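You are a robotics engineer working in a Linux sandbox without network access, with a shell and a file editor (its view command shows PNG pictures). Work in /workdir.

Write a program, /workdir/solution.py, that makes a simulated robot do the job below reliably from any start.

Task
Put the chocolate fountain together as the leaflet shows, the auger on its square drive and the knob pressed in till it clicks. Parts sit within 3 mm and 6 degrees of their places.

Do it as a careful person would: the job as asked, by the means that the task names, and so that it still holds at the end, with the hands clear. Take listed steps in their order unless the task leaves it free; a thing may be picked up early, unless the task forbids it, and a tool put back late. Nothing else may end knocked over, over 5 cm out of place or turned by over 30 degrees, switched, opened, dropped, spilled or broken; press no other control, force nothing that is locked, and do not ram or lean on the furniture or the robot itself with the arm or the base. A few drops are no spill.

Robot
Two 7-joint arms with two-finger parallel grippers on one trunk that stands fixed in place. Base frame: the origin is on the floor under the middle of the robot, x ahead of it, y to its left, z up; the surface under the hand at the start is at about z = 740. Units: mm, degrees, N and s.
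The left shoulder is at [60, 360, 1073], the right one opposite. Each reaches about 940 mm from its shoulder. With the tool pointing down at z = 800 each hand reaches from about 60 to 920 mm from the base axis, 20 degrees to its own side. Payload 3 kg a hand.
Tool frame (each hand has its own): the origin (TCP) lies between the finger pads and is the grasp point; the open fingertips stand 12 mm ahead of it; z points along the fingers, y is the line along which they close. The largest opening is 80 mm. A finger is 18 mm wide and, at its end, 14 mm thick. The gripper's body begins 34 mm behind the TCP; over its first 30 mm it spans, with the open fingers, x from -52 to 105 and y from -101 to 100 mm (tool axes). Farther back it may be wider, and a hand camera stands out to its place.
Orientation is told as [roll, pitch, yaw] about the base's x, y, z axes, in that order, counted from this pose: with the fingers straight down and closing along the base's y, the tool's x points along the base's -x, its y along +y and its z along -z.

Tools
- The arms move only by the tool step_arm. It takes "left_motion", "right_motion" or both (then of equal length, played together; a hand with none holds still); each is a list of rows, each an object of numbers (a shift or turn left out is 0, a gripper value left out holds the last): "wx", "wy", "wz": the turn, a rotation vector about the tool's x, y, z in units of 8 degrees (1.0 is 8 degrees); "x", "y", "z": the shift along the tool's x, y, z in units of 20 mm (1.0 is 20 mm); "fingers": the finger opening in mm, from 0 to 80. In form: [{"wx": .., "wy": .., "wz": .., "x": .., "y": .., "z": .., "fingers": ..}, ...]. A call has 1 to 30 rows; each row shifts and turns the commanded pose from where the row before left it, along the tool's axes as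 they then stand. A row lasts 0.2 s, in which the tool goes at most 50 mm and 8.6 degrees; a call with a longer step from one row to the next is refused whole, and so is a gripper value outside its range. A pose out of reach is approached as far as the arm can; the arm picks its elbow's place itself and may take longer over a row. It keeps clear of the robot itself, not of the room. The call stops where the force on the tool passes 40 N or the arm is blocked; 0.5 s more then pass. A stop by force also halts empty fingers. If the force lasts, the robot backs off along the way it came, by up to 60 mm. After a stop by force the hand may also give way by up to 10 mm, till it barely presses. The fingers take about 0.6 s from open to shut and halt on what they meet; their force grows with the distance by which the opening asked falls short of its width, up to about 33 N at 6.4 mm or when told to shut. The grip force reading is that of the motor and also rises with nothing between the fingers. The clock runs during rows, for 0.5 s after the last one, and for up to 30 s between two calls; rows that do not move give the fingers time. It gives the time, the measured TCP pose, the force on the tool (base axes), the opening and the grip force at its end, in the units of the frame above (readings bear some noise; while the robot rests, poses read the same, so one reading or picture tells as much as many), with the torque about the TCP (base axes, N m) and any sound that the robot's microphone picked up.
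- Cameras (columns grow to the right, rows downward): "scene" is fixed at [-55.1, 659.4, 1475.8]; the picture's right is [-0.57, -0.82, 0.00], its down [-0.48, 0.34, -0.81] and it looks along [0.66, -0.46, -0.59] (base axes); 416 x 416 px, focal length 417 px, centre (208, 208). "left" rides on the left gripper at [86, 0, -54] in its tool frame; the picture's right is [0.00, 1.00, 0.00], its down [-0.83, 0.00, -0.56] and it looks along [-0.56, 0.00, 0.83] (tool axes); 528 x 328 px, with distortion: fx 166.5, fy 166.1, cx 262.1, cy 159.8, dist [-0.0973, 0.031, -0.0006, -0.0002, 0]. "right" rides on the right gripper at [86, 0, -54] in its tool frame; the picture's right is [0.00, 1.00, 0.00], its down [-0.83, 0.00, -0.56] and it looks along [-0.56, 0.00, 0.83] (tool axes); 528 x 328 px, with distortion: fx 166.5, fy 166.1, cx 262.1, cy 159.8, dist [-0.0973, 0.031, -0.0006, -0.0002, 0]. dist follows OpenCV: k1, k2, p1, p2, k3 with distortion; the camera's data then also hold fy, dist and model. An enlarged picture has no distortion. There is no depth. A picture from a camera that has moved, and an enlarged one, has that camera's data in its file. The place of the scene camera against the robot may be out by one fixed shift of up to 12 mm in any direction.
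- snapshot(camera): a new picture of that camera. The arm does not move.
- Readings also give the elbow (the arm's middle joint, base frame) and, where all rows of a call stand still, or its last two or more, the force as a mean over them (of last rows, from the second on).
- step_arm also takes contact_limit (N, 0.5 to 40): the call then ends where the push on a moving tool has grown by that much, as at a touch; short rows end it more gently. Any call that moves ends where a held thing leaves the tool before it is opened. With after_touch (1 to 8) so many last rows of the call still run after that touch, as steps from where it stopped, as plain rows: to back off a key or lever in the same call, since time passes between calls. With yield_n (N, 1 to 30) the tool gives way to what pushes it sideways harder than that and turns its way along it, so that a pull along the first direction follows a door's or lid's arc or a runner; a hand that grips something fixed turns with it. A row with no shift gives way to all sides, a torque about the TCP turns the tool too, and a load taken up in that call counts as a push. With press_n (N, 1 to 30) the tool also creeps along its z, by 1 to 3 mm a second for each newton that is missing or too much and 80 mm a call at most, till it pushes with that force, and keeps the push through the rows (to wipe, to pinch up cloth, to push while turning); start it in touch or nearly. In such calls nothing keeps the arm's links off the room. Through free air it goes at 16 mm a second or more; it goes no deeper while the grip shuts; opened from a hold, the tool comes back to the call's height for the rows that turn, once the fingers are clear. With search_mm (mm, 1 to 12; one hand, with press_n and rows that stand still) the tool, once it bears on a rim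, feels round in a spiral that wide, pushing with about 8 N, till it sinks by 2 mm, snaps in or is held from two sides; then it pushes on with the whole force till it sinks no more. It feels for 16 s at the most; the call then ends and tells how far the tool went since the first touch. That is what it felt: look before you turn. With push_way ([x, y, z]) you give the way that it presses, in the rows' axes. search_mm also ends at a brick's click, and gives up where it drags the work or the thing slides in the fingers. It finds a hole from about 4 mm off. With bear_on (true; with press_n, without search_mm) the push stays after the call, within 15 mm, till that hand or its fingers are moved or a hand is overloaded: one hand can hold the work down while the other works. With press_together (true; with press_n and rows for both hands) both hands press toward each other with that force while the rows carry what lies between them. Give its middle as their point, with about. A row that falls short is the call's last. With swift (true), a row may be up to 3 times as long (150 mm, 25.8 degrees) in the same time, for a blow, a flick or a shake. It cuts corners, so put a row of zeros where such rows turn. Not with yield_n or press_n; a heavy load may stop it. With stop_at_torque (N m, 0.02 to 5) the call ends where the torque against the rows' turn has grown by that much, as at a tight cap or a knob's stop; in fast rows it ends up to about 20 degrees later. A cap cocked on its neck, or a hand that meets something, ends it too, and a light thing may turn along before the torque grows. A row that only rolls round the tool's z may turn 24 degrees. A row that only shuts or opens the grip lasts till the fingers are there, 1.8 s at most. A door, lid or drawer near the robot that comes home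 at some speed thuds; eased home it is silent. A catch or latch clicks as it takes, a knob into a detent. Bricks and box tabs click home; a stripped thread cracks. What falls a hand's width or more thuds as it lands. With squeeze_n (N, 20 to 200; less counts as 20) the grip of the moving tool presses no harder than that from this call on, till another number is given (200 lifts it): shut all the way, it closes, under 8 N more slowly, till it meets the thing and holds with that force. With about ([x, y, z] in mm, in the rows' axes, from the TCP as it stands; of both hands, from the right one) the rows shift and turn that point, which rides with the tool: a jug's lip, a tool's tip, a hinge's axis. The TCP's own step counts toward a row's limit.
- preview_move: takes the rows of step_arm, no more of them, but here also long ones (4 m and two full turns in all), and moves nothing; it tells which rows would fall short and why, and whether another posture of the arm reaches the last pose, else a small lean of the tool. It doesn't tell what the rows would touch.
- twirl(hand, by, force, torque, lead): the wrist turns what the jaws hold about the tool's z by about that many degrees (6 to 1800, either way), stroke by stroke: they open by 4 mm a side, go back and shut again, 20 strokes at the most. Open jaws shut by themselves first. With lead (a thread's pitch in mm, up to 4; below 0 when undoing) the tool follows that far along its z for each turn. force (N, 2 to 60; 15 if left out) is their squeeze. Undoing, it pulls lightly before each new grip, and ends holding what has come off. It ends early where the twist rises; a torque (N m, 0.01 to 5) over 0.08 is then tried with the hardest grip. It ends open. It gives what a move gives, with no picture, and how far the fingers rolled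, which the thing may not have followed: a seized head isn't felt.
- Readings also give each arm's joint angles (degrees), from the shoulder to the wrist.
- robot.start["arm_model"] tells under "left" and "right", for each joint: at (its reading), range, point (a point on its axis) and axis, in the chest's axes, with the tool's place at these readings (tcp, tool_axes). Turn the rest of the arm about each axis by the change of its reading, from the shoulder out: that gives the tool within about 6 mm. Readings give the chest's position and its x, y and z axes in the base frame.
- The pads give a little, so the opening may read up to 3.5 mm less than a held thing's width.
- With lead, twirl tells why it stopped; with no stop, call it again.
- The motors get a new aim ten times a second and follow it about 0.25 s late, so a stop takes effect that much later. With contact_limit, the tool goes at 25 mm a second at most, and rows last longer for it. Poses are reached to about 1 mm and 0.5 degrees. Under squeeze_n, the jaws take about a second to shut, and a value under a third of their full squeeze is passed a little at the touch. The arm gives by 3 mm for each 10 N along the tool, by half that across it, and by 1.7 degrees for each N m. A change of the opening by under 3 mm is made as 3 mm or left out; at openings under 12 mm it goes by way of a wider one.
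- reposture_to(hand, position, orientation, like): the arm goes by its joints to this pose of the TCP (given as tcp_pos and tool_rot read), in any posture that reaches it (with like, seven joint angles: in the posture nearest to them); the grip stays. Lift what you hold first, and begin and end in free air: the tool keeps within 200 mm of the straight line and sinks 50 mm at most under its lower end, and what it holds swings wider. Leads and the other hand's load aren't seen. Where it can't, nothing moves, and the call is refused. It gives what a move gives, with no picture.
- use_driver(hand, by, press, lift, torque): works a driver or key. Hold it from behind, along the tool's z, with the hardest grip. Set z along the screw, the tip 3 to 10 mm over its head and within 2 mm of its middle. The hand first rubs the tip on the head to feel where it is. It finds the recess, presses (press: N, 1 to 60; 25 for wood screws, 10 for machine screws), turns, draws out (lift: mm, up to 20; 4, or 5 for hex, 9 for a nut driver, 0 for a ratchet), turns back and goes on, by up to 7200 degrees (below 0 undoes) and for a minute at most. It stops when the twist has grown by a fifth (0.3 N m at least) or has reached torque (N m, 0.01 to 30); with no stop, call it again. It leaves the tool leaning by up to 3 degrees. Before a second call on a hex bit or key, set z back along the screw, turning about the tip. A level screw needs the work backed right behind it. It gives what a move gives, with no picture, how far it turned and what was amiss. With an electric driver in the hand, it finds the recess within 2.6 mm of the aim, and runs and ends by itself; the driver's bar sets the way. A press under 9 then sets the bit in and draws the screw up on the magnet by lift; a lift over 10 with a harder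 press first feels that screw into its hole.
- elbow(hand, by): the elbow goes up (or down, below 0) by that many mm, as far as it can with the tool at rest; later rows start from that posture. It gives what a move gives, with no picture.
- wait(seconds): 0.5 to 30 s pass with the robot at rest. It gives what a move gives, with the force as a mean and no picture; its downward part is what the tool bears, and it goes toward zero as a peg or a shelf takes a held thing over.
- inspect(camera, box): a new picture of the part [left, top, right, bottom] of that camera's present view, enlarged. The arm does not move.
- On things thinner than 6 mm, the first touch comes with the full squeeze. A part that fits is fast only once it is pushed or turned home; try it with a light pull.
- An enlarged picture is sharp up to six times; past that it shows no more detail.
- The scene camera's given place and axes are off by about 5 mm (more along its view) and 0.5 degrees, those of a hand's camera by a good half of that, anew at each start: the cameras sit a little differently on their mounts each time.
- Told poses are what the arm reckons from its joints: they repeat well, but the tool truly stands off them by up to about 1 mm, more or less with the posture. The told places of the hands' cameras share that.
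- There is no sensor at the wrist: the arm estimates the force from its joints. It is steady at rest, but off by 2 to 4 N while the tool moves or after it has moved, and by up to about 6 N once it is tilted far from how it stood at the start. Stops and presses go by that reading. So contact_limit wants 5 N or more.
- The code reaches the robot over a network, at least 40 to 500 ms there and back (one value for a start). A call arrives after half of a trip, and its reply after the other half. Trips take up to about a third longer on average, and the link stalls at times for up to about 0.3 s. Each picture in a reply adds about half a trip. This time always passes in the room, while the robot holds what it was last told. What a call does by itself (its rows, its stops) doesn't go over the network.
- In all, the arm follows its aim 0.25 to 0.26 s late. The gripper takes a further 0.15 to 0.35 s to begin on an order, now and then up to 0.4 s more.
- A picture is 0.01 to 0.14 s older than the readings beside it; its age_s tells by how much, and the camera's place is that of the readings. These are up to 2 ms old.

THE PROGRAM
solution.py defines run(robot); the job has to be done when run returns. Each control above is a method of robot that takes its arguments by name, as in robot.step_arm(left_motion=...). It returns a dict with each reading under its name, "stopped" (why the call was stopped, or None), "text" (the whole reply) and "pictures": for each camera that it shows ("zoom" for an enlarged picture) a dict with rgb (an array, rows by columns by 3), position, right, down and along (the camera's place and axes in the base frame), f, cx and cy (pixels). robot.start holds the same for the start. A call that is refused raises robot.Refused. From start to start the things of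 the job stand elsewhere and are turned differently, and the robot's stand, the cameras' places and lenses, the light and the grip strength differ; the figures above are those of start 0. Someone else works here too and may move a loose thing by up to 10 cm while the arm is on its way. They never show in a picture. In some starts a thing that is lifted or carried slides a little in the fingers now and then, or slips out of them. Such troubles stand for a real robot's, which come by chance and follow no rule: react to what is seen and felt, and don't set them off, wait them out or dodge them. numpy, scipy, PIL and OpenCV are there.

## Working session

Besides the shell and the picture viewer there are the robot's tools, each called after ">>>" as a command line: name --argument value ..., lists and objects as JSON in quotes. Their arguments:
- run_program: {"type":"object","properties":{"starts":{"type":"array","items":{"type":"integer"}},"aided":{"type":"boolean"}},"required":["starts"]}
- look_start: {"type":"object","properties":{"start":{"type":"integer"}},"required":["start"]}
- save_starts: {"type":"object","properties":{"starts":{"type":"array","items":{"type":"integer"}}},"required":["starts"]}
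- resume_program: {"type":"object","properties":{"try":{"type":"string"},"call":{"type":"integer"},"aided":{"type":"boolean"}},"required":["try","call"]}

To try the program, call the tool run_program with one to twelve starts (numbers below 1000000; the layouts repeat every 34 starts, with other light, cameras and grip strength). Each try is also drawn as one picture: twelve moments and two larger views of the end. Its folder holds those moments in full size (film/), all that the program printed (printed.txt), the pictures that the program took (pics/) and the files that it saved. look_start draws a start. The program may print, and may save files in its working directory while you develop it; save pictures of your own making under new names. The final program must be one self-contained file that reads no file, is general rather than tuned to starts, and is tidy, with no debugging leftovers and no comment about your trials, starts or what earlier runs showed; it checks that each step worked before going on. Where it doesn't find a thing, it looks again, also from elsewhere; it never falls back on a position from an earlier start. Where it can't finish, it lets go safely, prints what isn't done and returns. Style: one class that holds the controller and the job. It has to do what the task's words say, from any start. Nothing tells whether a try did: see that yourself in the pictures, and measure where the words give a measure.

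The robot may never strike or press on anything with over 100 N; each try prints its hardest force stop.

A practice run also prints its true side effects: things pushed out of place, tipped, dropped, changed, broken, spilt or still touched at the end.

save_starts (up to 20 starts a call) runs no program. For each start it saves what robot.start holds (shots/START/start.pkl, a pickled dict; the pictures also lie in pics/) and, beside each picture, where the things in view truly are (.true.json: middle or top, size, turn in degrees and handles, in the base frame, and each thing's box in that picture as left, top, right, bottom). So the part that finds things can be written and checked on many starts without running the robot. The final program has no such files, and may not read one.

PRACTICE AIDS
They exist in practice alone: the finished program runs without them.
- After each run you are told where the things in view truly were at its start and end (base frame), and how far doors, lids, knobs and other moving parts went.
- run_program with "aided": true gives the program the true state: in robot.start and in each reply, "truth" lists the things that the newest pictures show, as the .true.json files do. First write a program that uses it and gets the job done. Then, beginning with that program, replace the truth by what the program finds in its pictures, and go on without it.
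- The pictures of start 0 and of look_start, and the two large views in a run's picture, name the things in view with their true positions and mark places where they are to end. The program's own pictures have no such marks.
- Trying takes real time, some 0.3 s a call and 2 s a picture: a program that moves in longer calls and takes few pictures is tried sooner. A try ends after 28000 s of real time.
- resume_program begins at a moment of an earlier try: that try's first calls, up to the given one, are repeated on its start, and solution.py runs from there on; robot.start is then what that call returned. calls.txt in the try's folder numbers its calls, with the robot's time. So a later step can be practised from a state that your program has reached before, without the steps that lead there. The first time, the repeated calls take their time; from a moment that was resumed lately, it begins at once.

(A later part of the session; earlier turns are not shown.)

```bash
cd /workdir && cat src/e_look.py src/f_plan.py
```

```text
    # ---- finding things ----

    def lens_at(self, hand, pose):
        """What the hand's camera would be at this pose."""
        tool = tool_frame(pose)
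        return dict(self.lens[hand], frame=tool @ self.mount[hand] @ self.trim[hand], hand=hand, tool=tool,
                    opening=self.opening(hand))

    def measure(self, hand, name, frames, reach, freedom, **search):
        """Fit a thing near any of the frames in a new enlarged picture; gives its frame, or None."""
        lens = self.lens_at(hand, self.pose(hand))
        points = np.vstack([self.edges(name, frame, lens)[0] for frame in frames[::1 + len(frames) // 5]])
        view = self.close_view(hand, points, reach + 3) if len(points) > 15 else None
        if view is None:
            return None
        frame, quality = self.seek(name, view, frames, reach, freedom, **search)
        if quality < SHAPES[name].get("enough", 0.5):
            return None
        self.proof[name] = dict(view, quality=quality)
        return frame

    def sight(self, hand, name, guess, reach):
        """Fit a thing that rests near the frame guess; gives its frame, or None."""
        if lies(guess):
            rolls = range(0, 360, 45) if "flight" in SHAPES[name] else [0]
            frames = [spun(tipped(name, guess, turn), roll) for turn in LYING[name]["turns"] for roll in rolls]
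        elif name in self.fallen and name in self.lost and name not in LYING:
            frames = [tipped(name, guess, 0, *tilt) for tilt in itertools.product((-24, -12, 0, 12, 24), repeat=2)]
        else:
            frames = [spun(guess, turn) for turn in SHAPES[name].get("turns", [0])]
        frame = self.measure(hand, name, frames, reach, self.freedom(hand, name, guess))
        return frame if frame is not None and self.genuine(hand, name, frame) else None

    def locate(self, hand, name, reach):
        """Measure a thing again, and keep its place; gives whether it is there."""
        frame = self.sight(hand, name, self.place[name], reach)
        if frame is not None:
            self.keep(name, frame)
        return frame is not None

    def freedom(self, hand, name, frame):
        """How far a resting thing may be off along and about its own axes."""
        askew = name in self.fallen and name not in self.stack and name != "knob"
        depth = 5 if askew or hand not in self.calibrated else 0.2 if name == "knob" else 1.2
        tilt = 8 if askew else 0.01
        if lies(frame):
            return [depth, 4, 4, 10, tilt, 20 if name == "auger" else 0.01]
        return [4, 4, depth, tilt, tilt, 10 if SHAPES[name].get("square") else 0.01]

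    def genuine(self, hand, name, frame):
        """Whether a fit is the thing itself.

        The knob must be dark. A thing that is sought must be inside no other and, if a tier, of no other size.
        """
        view, sought = self.proof[name], self.astray(name)
        known = [other for other in self.place if not self.astray(other)] if sought and hand in self.calibrated else []
        if any(self.distance(other, self.place[other], self.skin(name, frame)).min() < -5 for other in known):
            return False
        if name == "knob":
            return self.darkness(name, frame, view) > (0.65 if sought else 0.35)
        if name in TIERS and sought:
            freedom = self.freedom(hand, name, frame)
            return name == max(TIERS, key=lambda tier: self.seek(tier, view, [frame], 12, freedom)[1])
        return True

    def pile(self, name):
        """A loose part, after the stand that it is on, if any."""
        on_stand = name == "auger" and name in self.place and name not in self.stack and not lies(self.place[name])
        return ["auger stand", name] if on_stand else [name]

    def keep(self, name, frame):
        """Note where a thing rests, and what stands on it or under it."""
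        self.lost -= set(self.stack) if name in self.stack else {name}
        if name in self.stack:
            self.restack(frame[:3, 3] - self.level(name) * UP)
        elif name == "auger" and not lies(frame):
            self.place[name] = self.on_stand(yaw_of(frame))
        else:
            flat = settled(name, frame)
            askew = np.linalg.norm((frame - flat)[:3, 2]) > 0.08 or frame[2, 3] > flat[2, 3] + 5
            self.place[name] = frame if askew and name in self.fallen else flat
            if name in self.pile("auger")[:-1]:
                self.place["auger"] = self.on_stand(yaw_of(self.place["auger"]))

    def on_stand(self, yaw):
        """The auger's frame on its stand, turned as near to yaw as the square peg allows."""
        stand = shifted(self.place["auger stand"], STAND * UP)
        return spun(stand, 90 * round((yaw - yaw_of(stand)) / 90))

    def astray(self, name):
        """Whether the thing, or what it stands on, has to be found again."""
        return bool(self.lost & set(self.stack if name in self.stack else self.pile(name)))

    def restack(self, foot):
        """Note the fountain, as far as it is built, as standing on this point."""
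        for name in self.stack:
            self.place[name] = frame_at(foot + self.level(name) * UP, self.turned.get(name, 0))

    def level(self, name):
        return STEPS[name]["seat"] if name in STEPS and name in self.stack else 0

    def vacant(self, name, frame):
        """Whether the thing could be at this frame without being inside another."""
        point, share = middle_of(name, frame), 0.3 if name in self.fallen else 0.7
        for other, at in self.place.items():
            if other == "leaflet":
                gap = self.distance(other, at, point[None])[0]
            else:
                apart = np.linalg.norm((middle_of(other, at) - point)[:2])
                gap = apart - share * (radius_of(name) + radius_of(other))
            if gap < 0 and other != name and not self.astray(other):
                return False
        return True

    def guesses(self, name, view):
        """Where a wide picture suggests the thing, standing or lying, each with the reach of a search."""
        if name == "auger":
            yield self.on_stand(0), 5
        sides = (False, True) if name == "knob" or name in LYING and self.calibrated else (False,)
        for level, lying in itertools.product(LEVELS if name in self.fallen else [self.level(name)], sides):
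            frames = [frame for frame in self.sweep(name, view, level, lying)
                      if abs(frame[1, 3] - view["frame"][1, 3]) < 290 and self.vacant(name, frame)]
            for frame in frames[:4 if lying and not level else 2]:
                yield frame, 35 if lying and "length" in LYING[name] else 16

    def spot(self, hand, names):
        """Look for the things in a wide picture, and confirm each in an enlarged one."""
        view = self.wide_view(hand)
        if not self.calibrated:
            self.spot_leaflet(view)
        for name in names:
            best, quality = None, SURE
            for guess in self.guesses(name, view):
                frame = self.sight(hand, name, *guess)
                if frame is not None and self.proof[name]["quality"] > quality:
                    best, quality = frame, self.proof[name]["quality"]
                if quality > SURE + 0.12 * (name in self.fallen):
                    break
            if best is not None:
                self.keep(name, best)

    def spot_leaflet(self, view):
        """Keep the best match so far of the leaflet's foot and sides, within the arms' reach."""
        tiles = [frame_at([x, view["frame"][1, 3] + y, TABLE]) for x in range(740, 1000, 105)
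                 for y in range(-210, 211, 105)]
        frame, quality = self.seek("leaflet", view, tiles, 55, [9, 9, 5, 0.01, 0.01, 3])
        if quality > self.leaflet_match:
            self.place["leaflet"] = resting("leaflet", frame[:3, 3], heading(frame[:3, 0]))
            self.leaflet_match = quality

    def survey(self, names, needed):
        """Look from one station after another till the needed things among the names are found."""
        stations = [(640, 140, 1050, 12), (640, 400, 1050, 12), (730, 270, 1090, 0), (520, 270, 1050, 12),
                    (730, 40, 1090, 0), (700, 500, 1090, 0), (480, 20, 1050, 20)]
        for number, (x, y, z, pitch) in enumerate(stations):
            for hand in sorted(set(SIDE) - set(self.held), key=lambda h: -abs(self.pose(h)[1])):
                missing = [name for name in names if name in self.lost]
                if not set(missing) & set(needed) and (self.calibrated or number > (1 if self.leaflet_match > 0.75 else 3)):
                    return
                goal = np.array([x, y * SIDE[hand], z, 0, pitch, 0], float)
                goal[:2] += (0, 40, -40)[len(self.troubles) % 3]
                if self.route(hand, goal) is None:
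                    self.park(OTHER[hand])
                if self.route(hand, goal) is not None:
                    self.travel(hand, goal)
                    self.spot(hand, missing)
        missing = [name for name in needed if name in self.lost]
        if missing:
            raise RuntimeError("can't find the " + ", ".join(missing))

    def find_again(self):
        """Look for the things that aren't where they were: first from above the hand, then from the stations."""
        names = [name for name in (*SOUGHT, "auger") if name in self.lost and name in self.place]
        if not names:
            return
        hand = self.active()
        self.retreat(hand)
        if hand in self.held:
            self.park(hand)
        else:
            self.spot(hand, names)
        self.survey(names, names)

    def misgiving(self, poses):
        """How often trouble has come at about each of the poses."""
        return (np.abs(np.atleast_2d(poses)[:, None] - self.troubles) < [30, 30, 110, 10, 10, 25]).all(2).sum(1)

    def vantage(self, hand, point, back, yaw):
        """A roomy pose that has the point about back mm ahead of the fingers, turned near yaw."""
        poses, costs = [], []
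        for turn, pitch, more in itertools.product(range(-180, 180, 15), (0, -15, 15, -30, 30), (0, 35, 80)):
            tool = frame_at(point, yaw + turn, pitch) @ DOWN @ frame_at(-(back + more) * UP)
            poses.append(self.pose_for(hand, tool))
            costs.append(abs(poses[-1][5] - yaw) + 1.5 * abs(pitch) + 0.8 * more)
        gaps = self.room(hand, poses, self.opening(hand), self.load(hand))
        if gaps.max() < 10:
            raise RuntimeError(f"the {hand} arm has no room to look")
        costs = costs + 8 * np.maximum(25 - gaps, 0) + 1000 * (gaps < 10) + 30 * self.misgiving(poses)
        return poses[int(np.argmin(costs))]

    def calibrate(self, hand):
        """Find how the camera sits on the hand, from views of the base's ring from several sides."""
        self.park(OTHER[hand])
        sights, spread = [], np.array([4, 4, 6, 0.35, 0.35, 0.35])

        def misses(x):
            trim = frame_at(x[:3], *x[3:6])
            seen = np.array([carry(told @ trim, point) for told, point in sights])
            return np.r_[((seen - [*x[6:], TABLE + 58]) / [0.3, 0.3, 0.4]).ravel(), x[:6] / spread]

        for back, turn in ((190, 70), (55, 70), (55, -10), (190, -60), (55, -100), (90, -170)):
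            ring = carry(self.place["base"], 58 * UP)
            self.travel(hand, self.vantage(hand, ring, back, self.azimuth(hand, ring) + turn * SIDE[hand]))
            lens = self.lens_at(hand, self.pose(hand))["frame"]
            depths = [0] if sights else [-8, -4, 0, 4, 8]
            frames = [shifted(self.place["base"], depth * unit(ring - lens[:3, 3])) for depth in depths]
            frame = self.measure(hand, "base", frames, 12, [6, 6, 6, 0.01, 0.01, 0.01])
            if frame is None:
                continue
            view = self.proof["base"]
            sights.append((view["told"], local(view["frame"], carry(frame, 58 * UP))))
            fit = least_squares(misses, np.r_[np.zeros(6), ring[:2]], loss="soft_l1", f_scale=2.0)
            self.trim[hand] = frame_at(fit.x[:3], *fit.x[3:6])
            self.restack(np.r_[fit.x[6:], TABLE])
        if len(sights) < 4 or np.abs(fit.fun).max() > 8:
            self.lost.add("base")
            raise RuntimeError(f"the {hand} camera's views of the base disagree")
        self.calibrated.add(hand)
        self.find_drive(hand)
        for name, view in list(self.proof.items()):
            if view["hand"] == hand and name not in self.stack and name in self.place:
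                view["frame"] = view["told"] @ self.trim[hand]
                guess = self.place[name]
                frame, quality = self.seek(name, view, [guess], 10, self.freedom(hand, name, guess))
                if quality > SHAPES[name].get("enough", 0.5):
                    self.keep(name, frame)

    def find_drive(self, hand):
        """Measure how the square drive is turned; gives whether it could be made out."""
        frames = [frame_at(self.place["base"][:3, 3], yaw) for yaw in SHAPES["drive"]["turns"]]
        frame = self.measure(hand, "drive", frames, 2, [1, 1, 0.3, 0.01, 0.01, 5])
        if frame is not None:
            self.turned["base"] = yaw_of(frame)
            self.keep("base", frame)
        return frame is not None
    # ---- planning a grip ----

    def grips(self, name, pitch, final):
        """Tool frames that take the thing at this pitch, each with the thing's width and a cost.

        Only a final grip has to serve for putting the thing on.
        """
        frame, step = self.place[name], STEPS[name]
        depth = 6 * np.cos(np.radians(pitch)) + 9 * abs(np.sin(np.radians(pitch)))
        if not lies(frame):
            tools = [(frame @ frame_at((step["tip"] + depth) * UP, yaw - yaw_of(frame))
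                      @ frame_at([short * np.sign(pitch), 0, 0], 0, pitch) @ GRIP, short)
                     for yaw in range(-180, 180, 15) for short in ([0] if final else [0, 7])]
            return [(tool, step["width"], short + 60 * abs(tool[2, 1])) for tool, short in tools]
        grips, shape, places = [], SHAPES[name], LYING[name]["shifts"][0]
        radius, height = np.array(shape.get("hull", shape["profile"])).T
        choices = [(LYING[name]["hold"], 0, 0)] if final else itertools.product(*LYING[name]["shifts"])
        for along, skew, roll in choices:
            sin, cos = np.sin(np.radians(skew)), abs(np.cos(np.radians(skew)))
            near = height > along - 17 if "length" in LYING[name] and name != "auger" else height >= 0
            sides = np.r_[(along - height) * sin - radius * cos, (along - height) * sin + radius * cos][np.r_[near, near]]
            width, centre = np.ptp(sides), carry(frame, along * UP)
            over = max(2 + depth + (width / 2 + 19) * abs(np.sin(np.radians(roll))), centre[2] - TABLE)
            level = frame_at([*centre[:2], TABLE + over], heading(frame[:3, 2]) + skew)
            tool = level @ frame_at([0, sides.min() + width / 2, 0], 0, pitch, roll) @ GRIP
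            cost = 0.3 * abs(wrap(skew, 90)) + 3 * abs(sin) + 0.4 * abs(roll) + 0.3 * abs(along - np.mean(places))
            grips.append((tool, round(width), 0 if final else cost))
        return grips

    def best_pick(self, hand, name, pitch, final=True):
        """The roomiest way for this hand to take the thing at this pitch, or None."""
        picks = []
        for (tool, width, cost), spare in itertools.product(self.grips(name, pitch, final), STEPS[name].get("spares", [18])):
            pose, opening = self.pose_for(hand, tool), min(width + spare, OPEN)
            gap = self.room(hand, pose, opening, skip=[name], floor=20)[0]
            if gap > 2:
                above = [moved(pose, height * UP) for height in (12, 25, 45, LOOK)]
                gap = min(gap, self.room(hand, above, opening, skip=[name], floor=20).min(), self.room(hand, above[-1])[0] + 1)
            if gap > 2:
                merit = min(gap, 22) + 0.3 * spare - 0.25 * abs(pitch) - cost - self.strain(hand, pose)
                picks.append(dict(name=name, hand=hand, pose=pose, width=width, merit=merit, opening=opening,
                                  grip=np.linalg.inv(tool) @ self.place[name]))
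        return max(picks, key=lambda pick: pick["merit"], default=None)

    def strain(self, hand, pose):
        """A cost for joints near their limits, a twisted wrist and a pose like those that met with trouble."""
        cramp, twist = max(30 - self.posture(hand, pose)[2][0], 0), abs(pose[5] - self.azimuth(hand, pose))
        return 0.35 * cramp + 0.03 * twist + 6 * self.misgiving(pose)[0]

    def best_put(self, hand, name, grip, width):
        """The best pose that holds the part on its seat, with the height over its seat where it is let go."""
        step, best = STEPS[name], None
        heights = np.r_[0:12:2, 12:step["entry"] - step["seat"] + HOVER + 8:4.0]
        yaws = self.turned["base"] + np.arange(0, 360, 90) if name == "auger" else range(0, 360, 15)
        for yaw in yaws:
            pose = self.pose_for(hand, self.seat(name, yaw) @ np.linalg.inv(grip))
            gaps = self.room(hand, np.array([moved(pose, height * UP) for height in heights]), width + RELEASE)
            gaps = np.minimum.accumulate(gaps[::-1])[::-1]
            low = int(np.argmax(gaps > 1.5))
            if gaps[low] > 1.5 and heights[low] <= step.get("slides", 0):
                around = self.room(hand, moved(pose, heights[low] * UP), OPEN, skip=self.stack)[0]
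                merit = min(around, 25) - self.strain(hand, moved(pose, heights[-1] * UP))
                if best is None or merit > best["merit"]:
                    best = dict(pose=pose, slide=heights[low], merit=merit)
        return best

    def seat(self, name, yaw):
        return frame_at(self.place["base"][:3, 3] + STEPS[name]["seat"] * UP, yaw)

    def plan(self, name, puts=None):
        """The best grip that serves both to take the part and to put it on, or None."""
        plans, puts = [], {} if puts is None else puts
        pitches = RIGHTING if lies(self.place[name]) else STEPS[name].get("pitches", PITCHES)
        for hand, pitch in itertools.product(SIDE, pitches):
            pick = puts.get((hand, pitch), True) and self.best_pick(hand, name, pitch)
            if pick and (hand, pitch) not in puts:
                puts[hand, pitch] = self.best_put(hand, name, pick["grip"], pick["width"])
            if pick and puts[hand, pitch]:
                plans.append(dict(pick, merit=pick["merit"] + puts[hand, pitch]["merit"]))
        return max(plans, key=lambda plan: plan["merit"], default=None)

    def plan_shift(self, name):
        """The best grip by which to shift the part on the table, or None."""
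        picks = [self.best_pick(hand, name, pitch, final=False) for hand in SIDE for pitch in PITCHES]
        return max(filter(None, picks), key=lambda pick: pick["merit"], default=None)

    def free_spot(self, hand):
        """A pose that sets the load down where it can then be taken for the fountain."""
        name, grip = self.load(hand)
        rest = self.held[hand]["rest"]
        if name == "auger" and not lies(rest):
            poses = [self.pose_for(hand, self.on_stand(yaw) @ np.linalg.inv(grip)) for yaw in range(0, 360, 90)]
            return poses[int(np.argmax(self.room(hand, poses)))]
        centred = shifted(rest, -middle_of(name, rest) * [1, 1, 0])
        spots = np.array([(x, y, TABLE + 10) for x in range(360, 760, 40) for y in range(-440, 441, 40)], float)
        clear = np.min([self.distance(other, frame, spots, "hull", radius_of(name))
                        for other, frame in self.place.items()], axis=0)
        worth = np.minimum(clear, 120) - np.linalg.norm(spots - self.pose(hand)[:3], axis=1) / 8
        best, puts = (-np.inf, None), {}
        for number in [k for k in np.argsort(-worth) if clear[k] > 35][:60]:
            plan = None
            for yaw in range(0, 360, 30):
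                frame = frame_at(spots[number] * [1, 1, 0], yaw) @ centred
                pose = self.pose_for(hand, frame @ np.linalg.inv(grip))
                if self.room(hand, [pose, moved(pose, LOOK * UP)], floor=20).min() < 10:
                    continue
                if lies(rest) or plan is None:
                    self.place[name] = frame
                    plan = self.plan(name, puts) or dict(merit=-100)
                    del self.place[name]
                best = max(best, (plan["merit"] - self.strain(hand, pose), pose), key=lambda choice: choice[0])
            if best[0] > 30:
                break
        if best[1] is None:
            raise RuntimeError(f"no place to set the {name} down")
        return best[1]
```

```bash
cd /workdir && cat src/g_job.py src/h_top.py; cat build.sh sm.sh lg.sh; cat dbg.py
```

```text
    # ---- taking a part ----

    def approach(self, name, planner):
        """Bring a hand over the part and measure it from there; gives the plan, or None if there is none."""
        for _ in range(4):
            plan = planner(name)
            if plan is None:
                return None
            self.park(OTHER[plan["hand"]])
            self.travel(plan["hand"], moved(plan["pose"], LOOK * UP))
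            if self.follow(plan, self.pile(name)[0], 10):
                return plan
        raise RuntimeError(f"can't get a steady view of the {name}")

    def follow(self, plan, thing, reach):
        """Measure the part or its stand, and carry the plan along with it; gives whether it changed but little."""
        name, hand, before = plan["name"], plan["hand"], self.place[plan["name"]]
        if not self.locate(hand, thing, reach):
            self.lost.update(self.pile(name))
            raise RuntimeError(f"the {thing} isn't where it was")
        turn = wrap(yaw_of(self.place[name]) - yaw_of(before), 360 if lies(before) else 90)
        old, new = middle_of(name, before), middle_of(name, self.place[name])
        plan["pose"] = self.pose_for(hand, frame_at(new, turn) @ frame_at(-old) @ tool_frame(plan["pose"]))
        return np.linalg.norm(new - old) < 5 and abs(turn) < 12

    def pick(self, plan):
        name, hand = plan["name"], plan["hand"]
        self.fingers(hand, plan["opening"])
        self.settle(hand, moved(plan["pose"], 30 * UP), 1.0)
        if not self.follow(plan, name, 4):
            raise RuntimeError(f"the {name} has moved")
        pose = plan["pose"]
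        touched = self.glide(hand, pose, 4.0, contact_limit=8)
        if self.pose(hand)[2] > pose[2] + 3:
            self.rise(hand, 30)
            raise RuntimeError(f"the fingers met something on their way to the {name}")
        if not touched:
            self.settle(hand, np.r_[pose[:2], self.pose(hand)[2], pose[3:]], 1.0)
        self.fingers(hand, 0)
        if not STEPS[name]["width"] - 5 < self.opening(hand) < plan["width"] + 3:
            self.fingers(hand, plan["opening"])
            self.rise(hand, 30)
            raise RuntimeError(f"the fingers missed the {name}")
        rest = self.place.pop(name)
        grip = np.linalg.inv(self.tool(hand)) @ rest
        grip = shifted(grip, [0, -middle_of(name, grip)[1], 0])
        self.held[hand] = dict(name=name, grip=grip, rest=rest, width=self.opening(hand), failures=0)
        self.move(hand, moved(self.pose(hand), 40 * UP), 8.0)
        if lies(rest) and "length" in LYING[name]:
            self.retreat(hand)

    def regard(self, hand):
        """Measure how the part lies in the fingers, in which it may have swung or sunk."""
        name, grip = self.load(hand)
        tool = self.tool(hand)
        for widest in (12, 60):
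            frames = [shifted(tool @ frame_at([0, 0, 6], 0, swing) @ frame_at([0, 0, -6]) @ grip, -sunk * UP)
                      for swing in range(-widest, widest + 1, 3) for sunk in (12, 0)]
            frame = self.measure(hand, name, frames, 6, [2, 0.3, 2, 0.7, 4, 0.01], axes=tool[:3, :3].T[::2],
                                 pivot=tool, stiffness=0.15 / widest)
            if frame is not None:
                self.held[hand]["grip"] = np.linalg.inv(tool) @ frame
                return
        raise RuntimeError(f"can't make out the {name} in the fingers")

    def set_down(self, hand):
        """Put the load on a free spot of the table, or the auger back on its stand."""
        self.park(OTHER[hand])
        pose = self.free_spot(hand)
        self.travel(hand, moved(pose, 50 * UP))
        self.settle(hand, moved(pose, 26 * UP), 0.6 if self.held[hand]["name"] == "auger" else 2.0)
        self.let_down(hand)

    def let_down(self, hand):
        """Lower the load till it bears on something, and let it go."""
        self.glide(hand, moved(self.pose(hand), (TABLE - 8 - self.lowest(hand)) * UP), 3.0, contact_limit=6)
        self.let_go(hand)

    def shift(self, name):
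        """Take a part to a better place on the table."""
        plan = self.approach(name, self.plan_shift)
        if plan is None:
            raise RuntimeError(f"no room to take the {name}")
        self.pick(plan)
        self.set_down(plan["hand"])

    def fetch(self, name):
        """Take a part by a grip that serves to put it on, by way of a better place if need be."""
        if name == "basin":
            apart = np.linalg.norm((self.place["column"] - self.place["base"])[:2, 3])
            if apart < radius_of("basin") + radius_of("column") + 8:
                self.shift("column")
        plan = self.approach(name, self.plan)
        if plan is None:
            self.shift(name)
            plan = self.approach(name, self.plan)
        if plan is None:
            raise RuntimeError(f"no grip brings the {name} onto the fountain")
        self.pick(plan)

    # ---- putting it on ----

    def peek(self, hand, name, hover):
        """Measure where the fountain stands by one of its parts, from where the load doesn't hide it."""
        frame = self.place["base" if name == "drive" else name]
        shifts = [(0, 0, up) for up in (0, 25)] + [
            (reach * np.cos(turn), reach * np.sin(turn), up) for reach in (35, 70, 110, 160) for up in (0, 25)
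            for turn in np.radians(hover[5] + np.arange(0, 360, 45))]
        poses = np.array([moved(hover, shift) for shift in shifts])
        gaps = self.room(hand, poses, self.opening(hand), self.load(hand))
        seen = np.array([len(self.edges(name, frame, self.lens_at(hand, pose))[0]) if gap > 12 else 0
                         for pose, gap in zip(poses, gaps)])
        way = np.linalg.norm(shifts, axis=1) + 0.7 * np.linalg.norm((poses - self.pose(hand))[:, :2], axis=1)
        merit = seen / max(seen.max(), 1) - way / 330 - 0.2 * self.misgiving(poses)
        self.travel(hand, poses[int(np.argmax(merit - 9 * (seen < 30)))])
        if not self.locate(hand, "basin" if name == "drive" else name, 7):
            self.lost.add("basin" if "basin" in self.stack else "base")
            raise RuntimeError("the fountain isn't where it was")
        if name == "drive" and not self.find_drive(hand):
            raise RuntimeError("can't make out the drive")

    def seated_pose(self, hand, near):
        """The pose that holds the load upright on its seat, turned as little as can be from the pose near."""
        name, grip = self.load(hand)
        yaw = heading((tool_frame(near) @ grip)[:3, 0])
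        if name == "auger":
            yaw += wrap(self.turned["base"] - yaw, 90)
        return self.pose_for(hand, self.seat(name, yaw) @ np.linalg.inv(grip))

    def height(self, hand):
        """How far the load's foot is over its seat."""
        name, grip = self.load(hand)
        return (self.tool(hand) @ grip - self.seat(name, 0))[2, 3]

    def put(self, hand):
        held = self.held[hand]
        name, step = held["name"], STEPS[held["name"]]
        rise = step["entry"] - step["seat"]
        self.park(OTHER[hand])
        self.regard(hand)
        put = self.best_put(hand, name, held["grip"], held["width"])
        if put is None:
            raise RuntimeError(f"the {name} can't be put on as it is held")
        self.peek(hand, step["onto"], moved(put["pose"], (rise + HOVER) * UP))
        self.travel(hand, moved(self.seated_pose(hand, put["pose"]), (rise + HOVER) * UP))
        self.regard(hand)
        grip = held["grip"]
        for twist in step.get("twists", [0]):
            held["grip"] = spun(grip, twist)
            self.settle(hand, moved(self.seated_pose(hand, put["pose"]), (rise + 6) * UP), 0.5, grip[:3, 3])
            self.clicked = False
            if self.lower(hand, put["slide"]):
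                break
            self.rise(hand, rise + 6 - self.height(hand))
        else:
            self.rise(hand, HOVER)
            raise RuntimeError(f"the {name} doesn't go down to its seat")
        self.let_go(hand)

    def lower(self, hand, slide):
        """Lower the load till it bears on its seat, or is slide mm over it; gives whether it got there.

        Where it catches, the hand feels for the way in.
        """
        for feel in (False, True):
            if feel:
                way = [float(v) for v in -self.tool(hand)[2, :3]]
                self.command(hand, [{}, {}], press_n=8, search_mm=4, push_way=way)
            if self.height(hand) > slide + 3:
                goal = moved(self.pose(hand), ((slide or -7) - self.height(hand)) * UP)
                if not (self.glide(hand, goal, 3.0, contact_limit=7) or slide):
                    return False
            if self.height(hand) < slide + 3:
                return True
        return False

    def check(self, hand, name):
        """Make sure, from several sides if need be, that the part sits home; else it counts as lost."""
        top = carry(self.place[name], height_of(name) * UP)
        for turn in (None, -50, 50, -110):
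            if turn:
                self.travel(hand, self.vantage(hand, top, 70, self.azimuth(hand, top) + turn * SIDE[hand]))
                self.locate(hand, "basin", 7)
            frame = self.measure(hand, name, [self.place[name]], 4, [2, 2, 2, 2, 2, 0.01])
            if frame is not None and np.linalg.norm((frame - self.place[name])[:3, 3]) < 3.5 and lean(frame) < 4:
                return
        self.stack.remove(name)
        self.fallen.add(name)
        self.lost.add(name)
        raise RuntimeError(f"the {name} isn't seen to sit home")

    def press_knob(self, hand):
        """Press on the knob with shut fingers, harder step by step, till it clicks."""
        top = carry(self.place["knob"], height_of("knob") * UP)
        self.travel(hand, self.vantage(hand, top, 55, self.pose(hand)[5]))
        frame = self.measure(hand, "knob", [self.place["knob"]], 4, [2, 2, 2, 2, 2, 0.01])
        if frame is None or lean(frame) > 8:
            raise RuntimeError("the knob doesn't stand in the crown")
        top = carry(frame, height_of("knob") * UP)
        self.fingers(hand, 0)
        pose = self.pose(hand)
        touch = frame_at(top, pose[5], pose[4]) @ DOWN @ frame_at([8 * np.sign(pose[4].round(-1)), 0, -12])
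        touch = self.pose_for(hand, touch)
        self.settle(hand, moved(touch, 8 * UP), 0.7)
        most = self.reading[hand + "_ft_force"][2] + 33
        self.glide(hand, moved(touch, -4 * UP), 1.5, contact_limit=5)
        while not self.clicked and self.reading[hand + "_ft_force"][2] < most and self.pose(hand)[2] > touch[2] - 6:
            if self.glide(hand, moved(self.pose(hand), -1.5 * UP)):
                break
        self.rise(hand, 50)
        self.fingers(hand, OPEN)
        if not self.clicked:
            raise RuntimeError("the knob didn't click")

    # ---- the job ----

    def active(self):
        """The hand that holds something, or else the one that is at work."""
        return max(SIDE, key=lambda hand: (hand in self.held, np.abs(self.pose(hand) - PARK[hand]).max()))

    def prepare(self):
        """Find everything, and calibrate both cameras on the base."""
        self.find_again()
        self.survey(SOUGHT, [name for name in SOUGHT if name != "tub"])
        self.place["auger"] = self.on_stand(0)
        for hand in sorted(set(SIDE) - self.calibrated, reverse=True):
            self.calibrate(hand)

    def fit(self, name):
        """One step of the leaflet, taken up from wherever an earlier attempt left it."""
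        self.find_again()
        for hand, held in list(self.held.items()):
            held["failures"] += 1
            if held["failures"] > 2 or held["name"] != name:
                self.set_down(hand)
        if name not in self.stack:
            if not self.held:
                self.fetch(name)
            self.put(self.active())
        if name == "knob" and not self.clicked:
            self.press_knob(self.active())
        self.check(self.active(), name)

    def withdraw(self, hand):
        """Set down what the hand still holds, right below it if need be, and take the hand out of the way."""
        if hand in self.held:
            self.attempt(self.set_down, hand, times=1)
        if hand in self.held:
            self.let_down(hand)
        self.park(hand)

    def attempt(self, step, *arguments, times):
        """Run a step till it works; gives whether it did."""
        for _ in range(times):
            try:
                step(*arguments)
                return True
            except (RuntimeError, self.robot.Refused) as trouble:
                print(f"Trouble: {trouble}")
                self.troubles = np.vstack([self.troubles, self.pose(self.active())])
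        return False

    def build(self):
        left = list(STEPS)
        if self.attempt(self.prepare, times=4):
            while left and self.attempt(self.fit, left[0], times=10):
                left.pop(0)
        for hand in (self.active(), OTHER[self.active()]):
            self.attempt(self.withdraw, hand, times=3)
        print("Not done: " + ", ".join(left) + " not in place." if left else "The fountain is put together.")
#!/bin/bash
# usage: build.sh [mainfile]  (dev build with logging)
cd /workdir; cat src/*.py dbg.py ${1:-m_all.py} > solution.py; python3 -c "import ast;ast.parse(open('solution.py').read())"
#!/bin/bash
# sm.sh NNN : short summary of each try of a run
for d in /workdir/runs/$1_start*; do echo "== $(basename $d) $(tail -1 $d/printed.txt)"; grep -E '^(!!|MOVED|PLAN)|search_mm|heard|Error' $d/log.txt | sed -E 's/^PLAN ([a-z]{3})[a-z ]*(left|right) \[ *([-0-9.]+) +([-0-9.]+) +[-0-9.]+ +([-0-9.]+) +([-0-9.]+) +([-0-9.]+) *\] merit ([-0-9]+) gap ([-0-9]+).*/\1:\2 p\6 g\9;/; s/left/L/; s/right/R/' | cut -c1-150 | awk '/;$/{printf "%s ",$0; next}{print ""; print $0}' | grep -v '^$'; done
#!/bin/bash
# lg.sh run [from-pattern] : log from pattern on
awk -v p="${2:-PLAN}" '$0~p{f=1} f' /workdir/runs/$1/log.txt | grep -vE '^(  File|    [a-z~ ^]|Traceback|>> park)' | cut -c1-200


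import pickle as _pk, time as _tm, json as _js, traceback as _tb
np.set_printoptions(suppress=True, linewidth=200, precision=1)
_TAKEN = set(); _LOG = []; _TRUTH = {}; _LINES = []
_NM = {'fountain base':'base','fountain basin':'basin','fountain column':'column','large fountain tier':'large tier','middle fountain tier':'middle tier','small fountain tier':'small tier','fountain crown':'crown','crown knob':'knob','chocolate drops tub':'tub'}
def _say(*a):
    _LINES.append(' '.join(str(x) for x in a))
    with open('log.txt', 'a') as f: f.write(_LINES[-1] + '\n')
_SLIP = {}
def _fake(s, kw):
    c = _SLIP.get('ctl'); h = 'left' if 'left_motion' in kw else 'right'
    if not c or h not in c.held or 'contact_limit' in kw: return False
    n, g = c.load(h); T = c.tool(h); rows = kw[h + '_motion']
    if n not in _SLIP: return False
    for i, r in enumerate(rows):
        D = frame_at([20 * r.get(a, 0) for a in 'xyz']); D[:3, :3] = Rotation.from_rotvec([8 * r.get('w' + a, 0) for a in 'xyz'], degrees=True).as_matrix(); T = T @ D
        m = middle_of(n, T @ g); d = np.linalg.norm((m - c.place['base'][:3, 3])[:2]); up = m[2] - middle_of(n, c.held[h]['rest'])[2]
        kind, v = _SLIP[n]
        if (d < v if kind == 'near' else up > v):
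            r['fingers'] = min(80.0, c.held[h]['width'] + 14); kw[h + '_motion'] = rows[:i + 3]; del _SLIP[n]
            _say(f'EMU {n} {kind} d{d:.0f} up{up:.0f}'); print(f'EMU {n} d{d:.0f} up{up:.0f}'); return True
    return False
def _elb(h, rep):
    c = _SLIP['c']; p = np.r_[rep[h+'_tcp_pos'], rep[h+'_tool_rot']]
    return np.round(rep[h+'_elbow'] - c.posture(h, p)[0][0]).astype(int)
class _Spy:
    def __init__(s, r): s.r = r; s.start = r.start; s.Refused = r.Refused; s.n = 0; s.see(r.start); s.clock = 0
    def see(s, rep):
        for t in rep.get('truth') or []:
            n = _NM.get(t['name'], t['name']); o = _TRUTH.get(n); _TRUTH[n] = t
            if o and n not in _TAKEN and np.linalg.norm(np.subtract(o['centre'], t['centre'])) > 3:
                _say('MOVED', n, o['centre'], '->', t['centre'], 'last seen at call', o.get('n'), 'now', s.n); print('MOVED', n, 'call', s.n)
            t['n'] = s.n
    def __getattr__(s, k):
        def call(**kw):
            s.n += 1; fake = k == 'step_arm' and _fake(s, kw)
            rep = getattr(s.r, k)(**kw)
            if fake: rep['stopped'] = 'emulated: the held thing left the tool'
            s.see(rep); s.clock = rep.get('clock', s.clock)
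            if k == 'step_arm':
                h = 'left' if 'left_motion' in kw else 'right'
                o = {a: b for a, b in kw.items() if 'motion' not in a}
                with open('replies.txt','a') as f: f.write(f'#{s.n} ' + str([x for x in rep if 'left' not in x and 'right' not in x]) + ' '.join(l for l in rep['text'].split('\n') if not l.startswith(('left_','right_','chest'))) [:600] + '\n')
                snd = [l for l in rep['text'].split('\n') if any(w in l.lower() for w in ('sound', 'click', 'thud', 'hear', 'felt', 'search', 'sank', 'leant', 'out of reach'))]
                _say(f"   #{s.n} t{s.clock:.0f} {h[0]} n{len(kw[h+'_motion'])}", np.array(rep[h+'_tcp_pos']), np.array(rep[h+'_tool_rot']), 'F', np.array(rep[h+'_ft_force']), 'w', rep[h+'_grip_width'], 'J', np.round(rep[h+'_joint angles']).astype(int), 'dE', _elb(h, rep), o or '', ('STOP ' + rep['stopped'][:18] + rep['stopped'][30:75]) if rep['stopped'] else '', *snd)
            return rep
        return call
def _wrap(name):
    f = getattr(Fountain, name)
    def g(self, *a, **k):
        _say('>>', name, *[x for x in a if isinstance(x, str)])
        try: return f(self, *a, **k)
        except RuntimeError as e:
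            if not getattr(e, 'said', 0): _say('!!', name, e); e.said = 1
            raise
    setattr(Fountain, name, g)
for _n in ('survey', 'calibrate', 'pick', 'put', 'set_down', 'press_knob', 'recover', 'check', 'park', 'fit'):
    if hasattr(Fountain, _n): _wrap(_n)
_seek = Fountain.seek
def _seek2(self, name, v, frames, reach, freedom, **k):
    t = _tm.process_time()
    F, q = _seek(self, name, v, frames, reach, freedom, **k)
    tr = _TRUTH.get(name); ex = ''
    m = middle_of(name, F) if name in SHAPES else F[:3, 3]
    if tr: ex = f"truth d{m - np.array(tr['centre'])} yaw {tr.get('yaw')} tilt {tr.get('tilt')}"
    _say(f"  #{self.robot.n} seek {name} {v['hand'][0]} q{q:.2f}", F[:3, 3], f"lean {lean(F):.1f} yaw {heading(-F[:3,2]) if lean(F)>45 else heading(F[:3,0]):.1f} d", F[:3, 3] - frames[len(frames)//2][:3, 3], ex, f"{_tm.process_time()-t:.1f}s")
    _LOG.append(dict(n=self.robot.n, name=name, view={a: b for a, b in v.items() if a not in ('rgb', 'tone', 'slope')}, frames=frames, reach=reach, freedom=freedom, k=k, F=F, q=q, place=dict(self.place), held={a: dict(b) for a, b in self.held.items()}, truth=tr))
    return F, q
Fountain.seek = _seek2
_lower = Fountain.lower
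def _lower2(self, hand, slide):
    ok = _lower(self, hand, slide); _say('LOW', self.held[hand]['name'], 'slide %.0f height %.1f' % (slide, self.height(hand)), ok); return ok
Fountain.lower = _lower2
_pick = Fountain.pick
def _pick2(self, p):
    _say('PLAN', p['name'], p['hand'], p['pose'], 'merit %.0f gap %.0f' % (p['merit'], self.room(p['hand'], p['pose'], p['opening'], skip=[p['name']], floor=20)[0]), p['width'])
    _TAKEN.add(p['name']); return _pick(self, p)
Fountain.pick = _pick2
def _dump(c):
    _pk.dump(dict(log=_LOG, state={k: v for k, v in c.__dict__.items() if k in ('trim', 'place', 'stack', 'calibrated', 'turned', 'held', 'lost')}, truth=_TRUTH), open('log.pkl', 'wb'))
def run(robot):
    c = _SLIP['c'] = Fountain(_Spy(robot))
    try: _main(c)
    except Exception:
        _say(_tb.format_exc()); print(_tb.format_exc()[-130:])
    finally: _dump(c)
    print('clock', round(c.robot.clock), 'calls', c.robot.n, 'cpu', round(_tm.process_time()), 'stack', len(c.stack), 'click', c.clicked)
```

```bash
cd /workdir && cat fk.py; cat mock.py; cat m_all.py m_emu.py m_emu2.py; cat ed.py; cat elb.py
```

```text
from off import *
def fk(start,hand,q):
    M=start['arm_model'][hand]; T=np.eye(4); P=[];A=[]
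    for at,p,a,x in zip(M['at'],np.array(M['point']),np.array(M['axis']),q):
        P.append(carry(T,p)+start['chest position']); A.append(T[:3,:3]@a)
        R=np.eye(4); R[:3,:3]=Rotation.from_rotvec(unit(a)*np.radians(x-at)).as_matrix(); T=T@frame_at(p)@R@frame_at(-p)
    return np.array(P),np.array(A),carry(T,M['tcp'])+start['chest position']
def draw(im,v,pts,rad,col,s):
    for p,r in zip(pts,rad):
        z=local(v['frame'],p)[2]
        if z>60:
            u=(Fountain.project(v,p)+.5)*s; cv2.circle(im,(int(u[0]),int(u[1])),int(r*v['f']/z*s),col,1)
if __name__=='__main__':
    S=pickle.load(open('shots/21/start.pkl','rb')); c=ctl(21); ims=[]
    for r,pic in pickle.load(open('runs/026_start89/s.pkl','rb')):
        v=dict(pic,frame=c.camera_frame(pic)); s=3
        im=cv2.resize(pic['rgb'][:,:,::-1],None,fx=s,fy=s,interpolation=cv2.INTER_CUBIC)
        for h in SIDE:
            P,A,t=fk(S,h,r[h+'_joint angles']); print(h,P[3:].round().tolist(),A[5].round(2),t.round(),r[h+'_tcp_pos'])
            draw(im,v,np.linspace(P[5],P[3],6),[68]*6,(0,255,0),s)
            draw(im,v,[P[5]+A[5]*k for k in (50,100,130)],[4]*3,(0,0,255),s)
            draw(im,v,[P[5],P[6]],[4]*2,(255,0,0),s)
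        ims.append(im)
    cv2.imwrite('/tmp/m.png',np.hstack([ims[0][:800,350:1150],ims[2][:800,:800]]))
# logic-only mock of robot + world (perfect vision), for offline flow tests
from t_plan import *
import traceback
class Refused(Exception): pass
class Mock:
    Refused=Refused
    def __init__(s,i,seed=None,verbose=False):
        s.w=setup(i); s.w.lost=set(); s.W=s.w.place; s.rng=np.random.default_rng(seed); s.verbose=verbose
        if 'knob stand' not in s.W: s.W['knob stand']=resting('knob stand',middle_of('knob',s.W['knob'])+[-10,110,0],0)
        for n,p in (('column',[800,-330]),('middle tier',[860,-200]),('small tier',[640,-460]),('crown',[640,480]),('large tier',[470,-250])):
            if n not in s.W: s.W[n]=resting(n,p,0)
        s.start=s.w.robot.start; s.r=dict(s.start); s.held={}; s.n=0; s.worst=(99,''); s.click=False; s.rows=0
        s.move_at=s.rng.choice(list(STEPS)+['base']) if seed is not None else None
        s.slip=s.rng.choice(list(STEPS)) if seed is not None else None
        s.events=[]; s.trigger=s.rng.uniform(120,260)
        if seed is not None and seed>=100: s.slip=['auger','column'][seed%2]
    def tool(s,h): return tool_frame(np.r_[s.r[h+'_tcp_pos'],s.r[h+'_tool_rot']])
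    def on_axis(s,F): return np.linalg.norm((F-s.W['base'])[:2,3])<6
    def over(s,n,F):
        if s.on_axis(F) and lean(F)<10: return F[2,3]-TABLE-STEPS[n]['seat']
        if n=='auger' and lean(F)<10 and np.linalg.norm((F-s.W['auger stand'])[:2,3])<4: return F[2,3]-TABLE-22
        return Fountain.skin(n,F)[:,2].min()-TABLE
    def release(s,h,slip=False):
        n,g=s.held.pop(h); F=s.tool(h)@g
        if slip and n in LYING:
            for _ in range(500):
                G=spun(resting(n,middle_of(n,F)+np.r_[s.rng.uniform(-90,90,2),0],s.rng.uniform(0,360),True),s.rng.uniform(0,360)); P=Fountain.skin(n,G)
                if all(s.w.distance(o,f,P,'hull').min()>3 for o,f in s.W.items()): break
            s.W[n]=G
        elif s.on_axis(F): s.W[n]=frame_at([*s.W['base'][:2,3],TABLE+STEPS[n]['seat']],heading(F[:3,0])); s.w.stack.append(n)
        else: s.w.keep(n,F)
    def disturb(s,h):
        n=s.move_at
        if n is None or n not in s.W or n in s.w.stack[1:] or not s.c.calibrated>=set(SIDE): return
        n=s.w.pile(n)[0]
        if np.linalg.norm(s.tool(h)[:3,3]-s.W[n][:3,3])<s.trigger:
            for _ in range(200):
                d=np.r_[s.rng.uniform(-70,70,2),0]; P=Fountain.skin(n,shifted(s.W[n],d)); mine=s.w.stack if n=='base' else s.w.pile('auger') if n in s.w.pile('auger') else [n]
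                if np.linalg.norm(d)>40 and all(s.w.distance(o,f,P,'hull').min()>5 for o,f in s.W.items() if o not in mine):
                    for o in mine:
                        if o in s.W: s.W[o]=shifted(s.W[o],d)
                    s.events.append(f'moved {n}'); break
            s.move_at=None
    def step_arm(s,contact_limit=None,**k):
        h='left' if 'left_motion' in k else 'right'; rows=k[h+'_motion']; s.n+=1; s.rows+=len(rows); assert 0<len(rows)<=30
        stopped=None; text=''; s.r=dict(s.r); poses=[]
        for row in rows:
            d=np.array([row.get(a,0) for a in 'xyz'])*20; w=np.array([row.get('w'+a,0) for a in 'xyz'])*8
            assert np.linalg.norm(d)<=50 and np.linalg.norm(w)<=8.6,(d,w)
            D=np.eye(4); D[:3,3]=d; D[:3,:3]=Rotation.from_rotvec(w,degrees=True).as_matrix(); T=s.tool(h)@D
            if h in s.held:
                n,g=s.held[h]; F=T@g; low=-s.over(n,F)
                if low>0.01 and contact_limit: T=shifted(T,low*UP); stopped='touch'
                if n==s.slip and -low>30 and not s.on_axis(F): s.slip=None; s.release(h,True); s.events.append('slip '+n); s.r[h+'_grip_width']=3; stopped='the held thing left the tool'
            elif 'knob' in s.w.stack and s.r[h+'_grip_width']<5 and s.on_axis(T@frame_at([0,0,12])) is not None and T[2,3]<1008 and not s.click: s.click=True; text='heard: snap'
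            s.r[h+'_tcp_pos']=T[:3,3]; s.r[h+'_tool_rot']=Rotation.from_matrix((T@DOWN)[:3,:3]).as_euler('xyz',degrees=True)
            p=np.r_[T[:3,3],s.r[h+'_tool_rot']]; p[5]=s.c.yaw[h]+wrap(p[5]-s.c.yaw[h]); poses.append(p)
            if 'fingers' in row:
                f=row['fingers']; assert 0<=f<=80
                if h in s.held and f>s.r[h+'_grip_width']: s.release(h)
                elif f==0:
                    for n in STEPS:
                        if n in s.W and n not in s.w.stack:
                            q=local(T,Fountain.skin(n,s.W[n])); q=q[(abs(q[:,0])<12)&(abs(q[:,2]-3)<12)&(abs(q[:,1])<s.r[h+'_grip_width']/2)]
                            if len(q)>1: s.held[h]=(n,np.linalg.inv(T)@s.W.pop(n)); f=STEPS[n]['width']-1; break
                s.r[h+'_grip_width']=f
            if stopped: break
        if not contact_limit and len(rows)>4:
            o=OTHER[h]; g=s.w.room(h,poses,s.r[h+'_grip_width'],s.held.get(h),floor=10,far=s.c.pose(o)); 
            if g.min()<s.worst[0] and np.ptp(np.array(poses)[:,:2],axis=0).max()>20: s.worst=(round(float(g.min()),1),s.n)
        s.disturb(h)
        s.r.update(stopped=stopped,text=text)
        if s.verbose: print(s.n,h[0],len(rows),poses[-1].round(),round(s.r[h+'_grip_width']),stopped or '')
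        return s.r
class Sim(Fountain):
    def true(s,name):
        m=s.robot
        if name=='drive': return m.W['base']
        for h,(n,g) in m.held.items():
            if n==name: return m.tool(h)@g
        return m.W.get(name)
    def wide_view(s,hand): return s.lens_at(hand,s.pose(hand))
    def spot_leaflet(s,view): s.place['leaflet']=s.robot.W['leaflet']; s.leaflet_match=1
    def sweep(s,name,view,level,lying):
        F=s.true(name)
        if F is None or lies(F)!=lying or abs(F[2,3]-TABLE-level)>35: return []
        return [shifted(resting(name,middle_of(name,F),yaw_of(F) if lying else 0,lying),level*UP)]
    def genuine(s,*a): return True
    def darkness(s,*a): return 1
    def close_view(s,hand,points,margin): return dict(s.wide_view(hand),told=s.wide_view(hand)['frame'])
    def seek(s,name,view,frames,reach,freedom,**k):
        F=s.true(name)
        if F is None or lies(F)!=lies(frames[0]) and not k.get('stiffness') or min(np.linalg.norm(middle_of(name,F)-middle_of(name,f)) for f in frames)>1.5*reach+3: return frames[0],0
        old=s.place,s.lost; s.place,s.lost=dict(s.robot.W),set(); n=len(s.edges(name,F,view)[0]); s.place,s.lost=old
        if name not in('auger','knob','drive','auger stand','knob stand') and not lies(F):
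            F=F@frame_at([0,0,0],heading((np.linalg.inv(F)@frames[0])[:3,0]))
        return F,min(1,n/40)
def go(a,verbose=False):
    import io,contextlib
    i,seed=a; m=Mock(i,seed,verbose); c=Sim(m); m.c=c; t=time.time(); o=io.StringIO()
    with contextlib.redirect_stdout(sys.stdout if verbose else o):
        try: c.build()
        except Exception: print(traceback.format_exc()[-400:])
    out=[l.replace('Trouble: ','') for l in o.getvalue().splitlines() if 'put together' not in l]
    return f"{i}/{seed} {'OK ' if len(m.w.stack)==9 and m.click else 'FAIL'} calls {m.n} rows {m.rows} gap {m.worst} {time.time()-t:.0f}s {m.events or ''} {'; '.join(dict.fromkeys(out))[:420]}"
if __name__=='__main__':
    from multiprocessing import Pool
    if sys.argv[1]=='v': print(go((int(sys.argv[2]),int(sys.argv[3]) if len(sys.argv)>3 else None),True))
    else:
        for r in Pool(2).imap(go,eval(sys.argv[1])): print(r,flush=True)
def _main(c):
    c.build()
def _main(c):
    rng = np.random.default_rng(int(abs(sum(c.robot.start['left_tcp_pos'])) * 1000))
    _SLIP['ctl'] = c
    for n in rng.choice(list(STEPS), 4, replace=False):
        _SLIP[str(n)] = ('near', rng.uniform(20, 200)) if rng.random() < 0.5 else ('up', rng.uniform(30, 200) * (0.45 if n in ('basin', 'auger') else 1))
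    c.build()
def _main(c):
    rng = np.random.default_rng(int(abs(sum(c.robot.start['left_tcp_pos'])) * 1000))
    _SLIP['ctl'] = c
    _SLIP['basin'] = ('near', rng.uniform(100, 165))
    c.build()
def sub(p,a,b,n=1):
    p='/workdir/src/'+p+'.py' if '.' not in p else p
    s=open(p).read(); assert s.count(a)>=1,(p,a); open(p,'w').write(s.replace(a,b) if n==0 else s.replace(a,b,n))
def between(p,a,b,new):
    p='/workdir/src/'+p+'.py' if '.' not in p else p
    s=open(p).read(); i=s.index(a); j=s.index(b,i) if b else len(s); open(p,'w').write(s[:i]+new+s[j:])
import re,glob,sys,numpy as np
for f in sorted(glob.glob(f'runs/{sys.argv[1]}*/log.txt')):
    R={'l':[],'r':[]}
    for l in open(f):
        m=re.match(r'\s+#(\d+) t\d+ ([lr]) n\d+ \[([^\]]*)\] \[([^\]]*)\].* J \[([^\]]*)\] dE \[([^\]]*)\]',l)
        if m: R[m[2]].append((int(m[1]),*[np.array(m[k].split(),float) for k in (3,4,5,6)]))
    out=[]
    for h,r in R.items():
        d=np.array([np.linalg.norm(x[4]) for x in r]); k=d.argmax()
        out.append(f"{h}: med {np.median(d):.0f} max {d.max():.0f} #{r[k][0]} J{r[k][3][:3].astype(int).tolist()} |j3|max {max(abs(x[3][2]) for x in r):.0f}")
    print(f[5:-8],' | '.join(out))
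```

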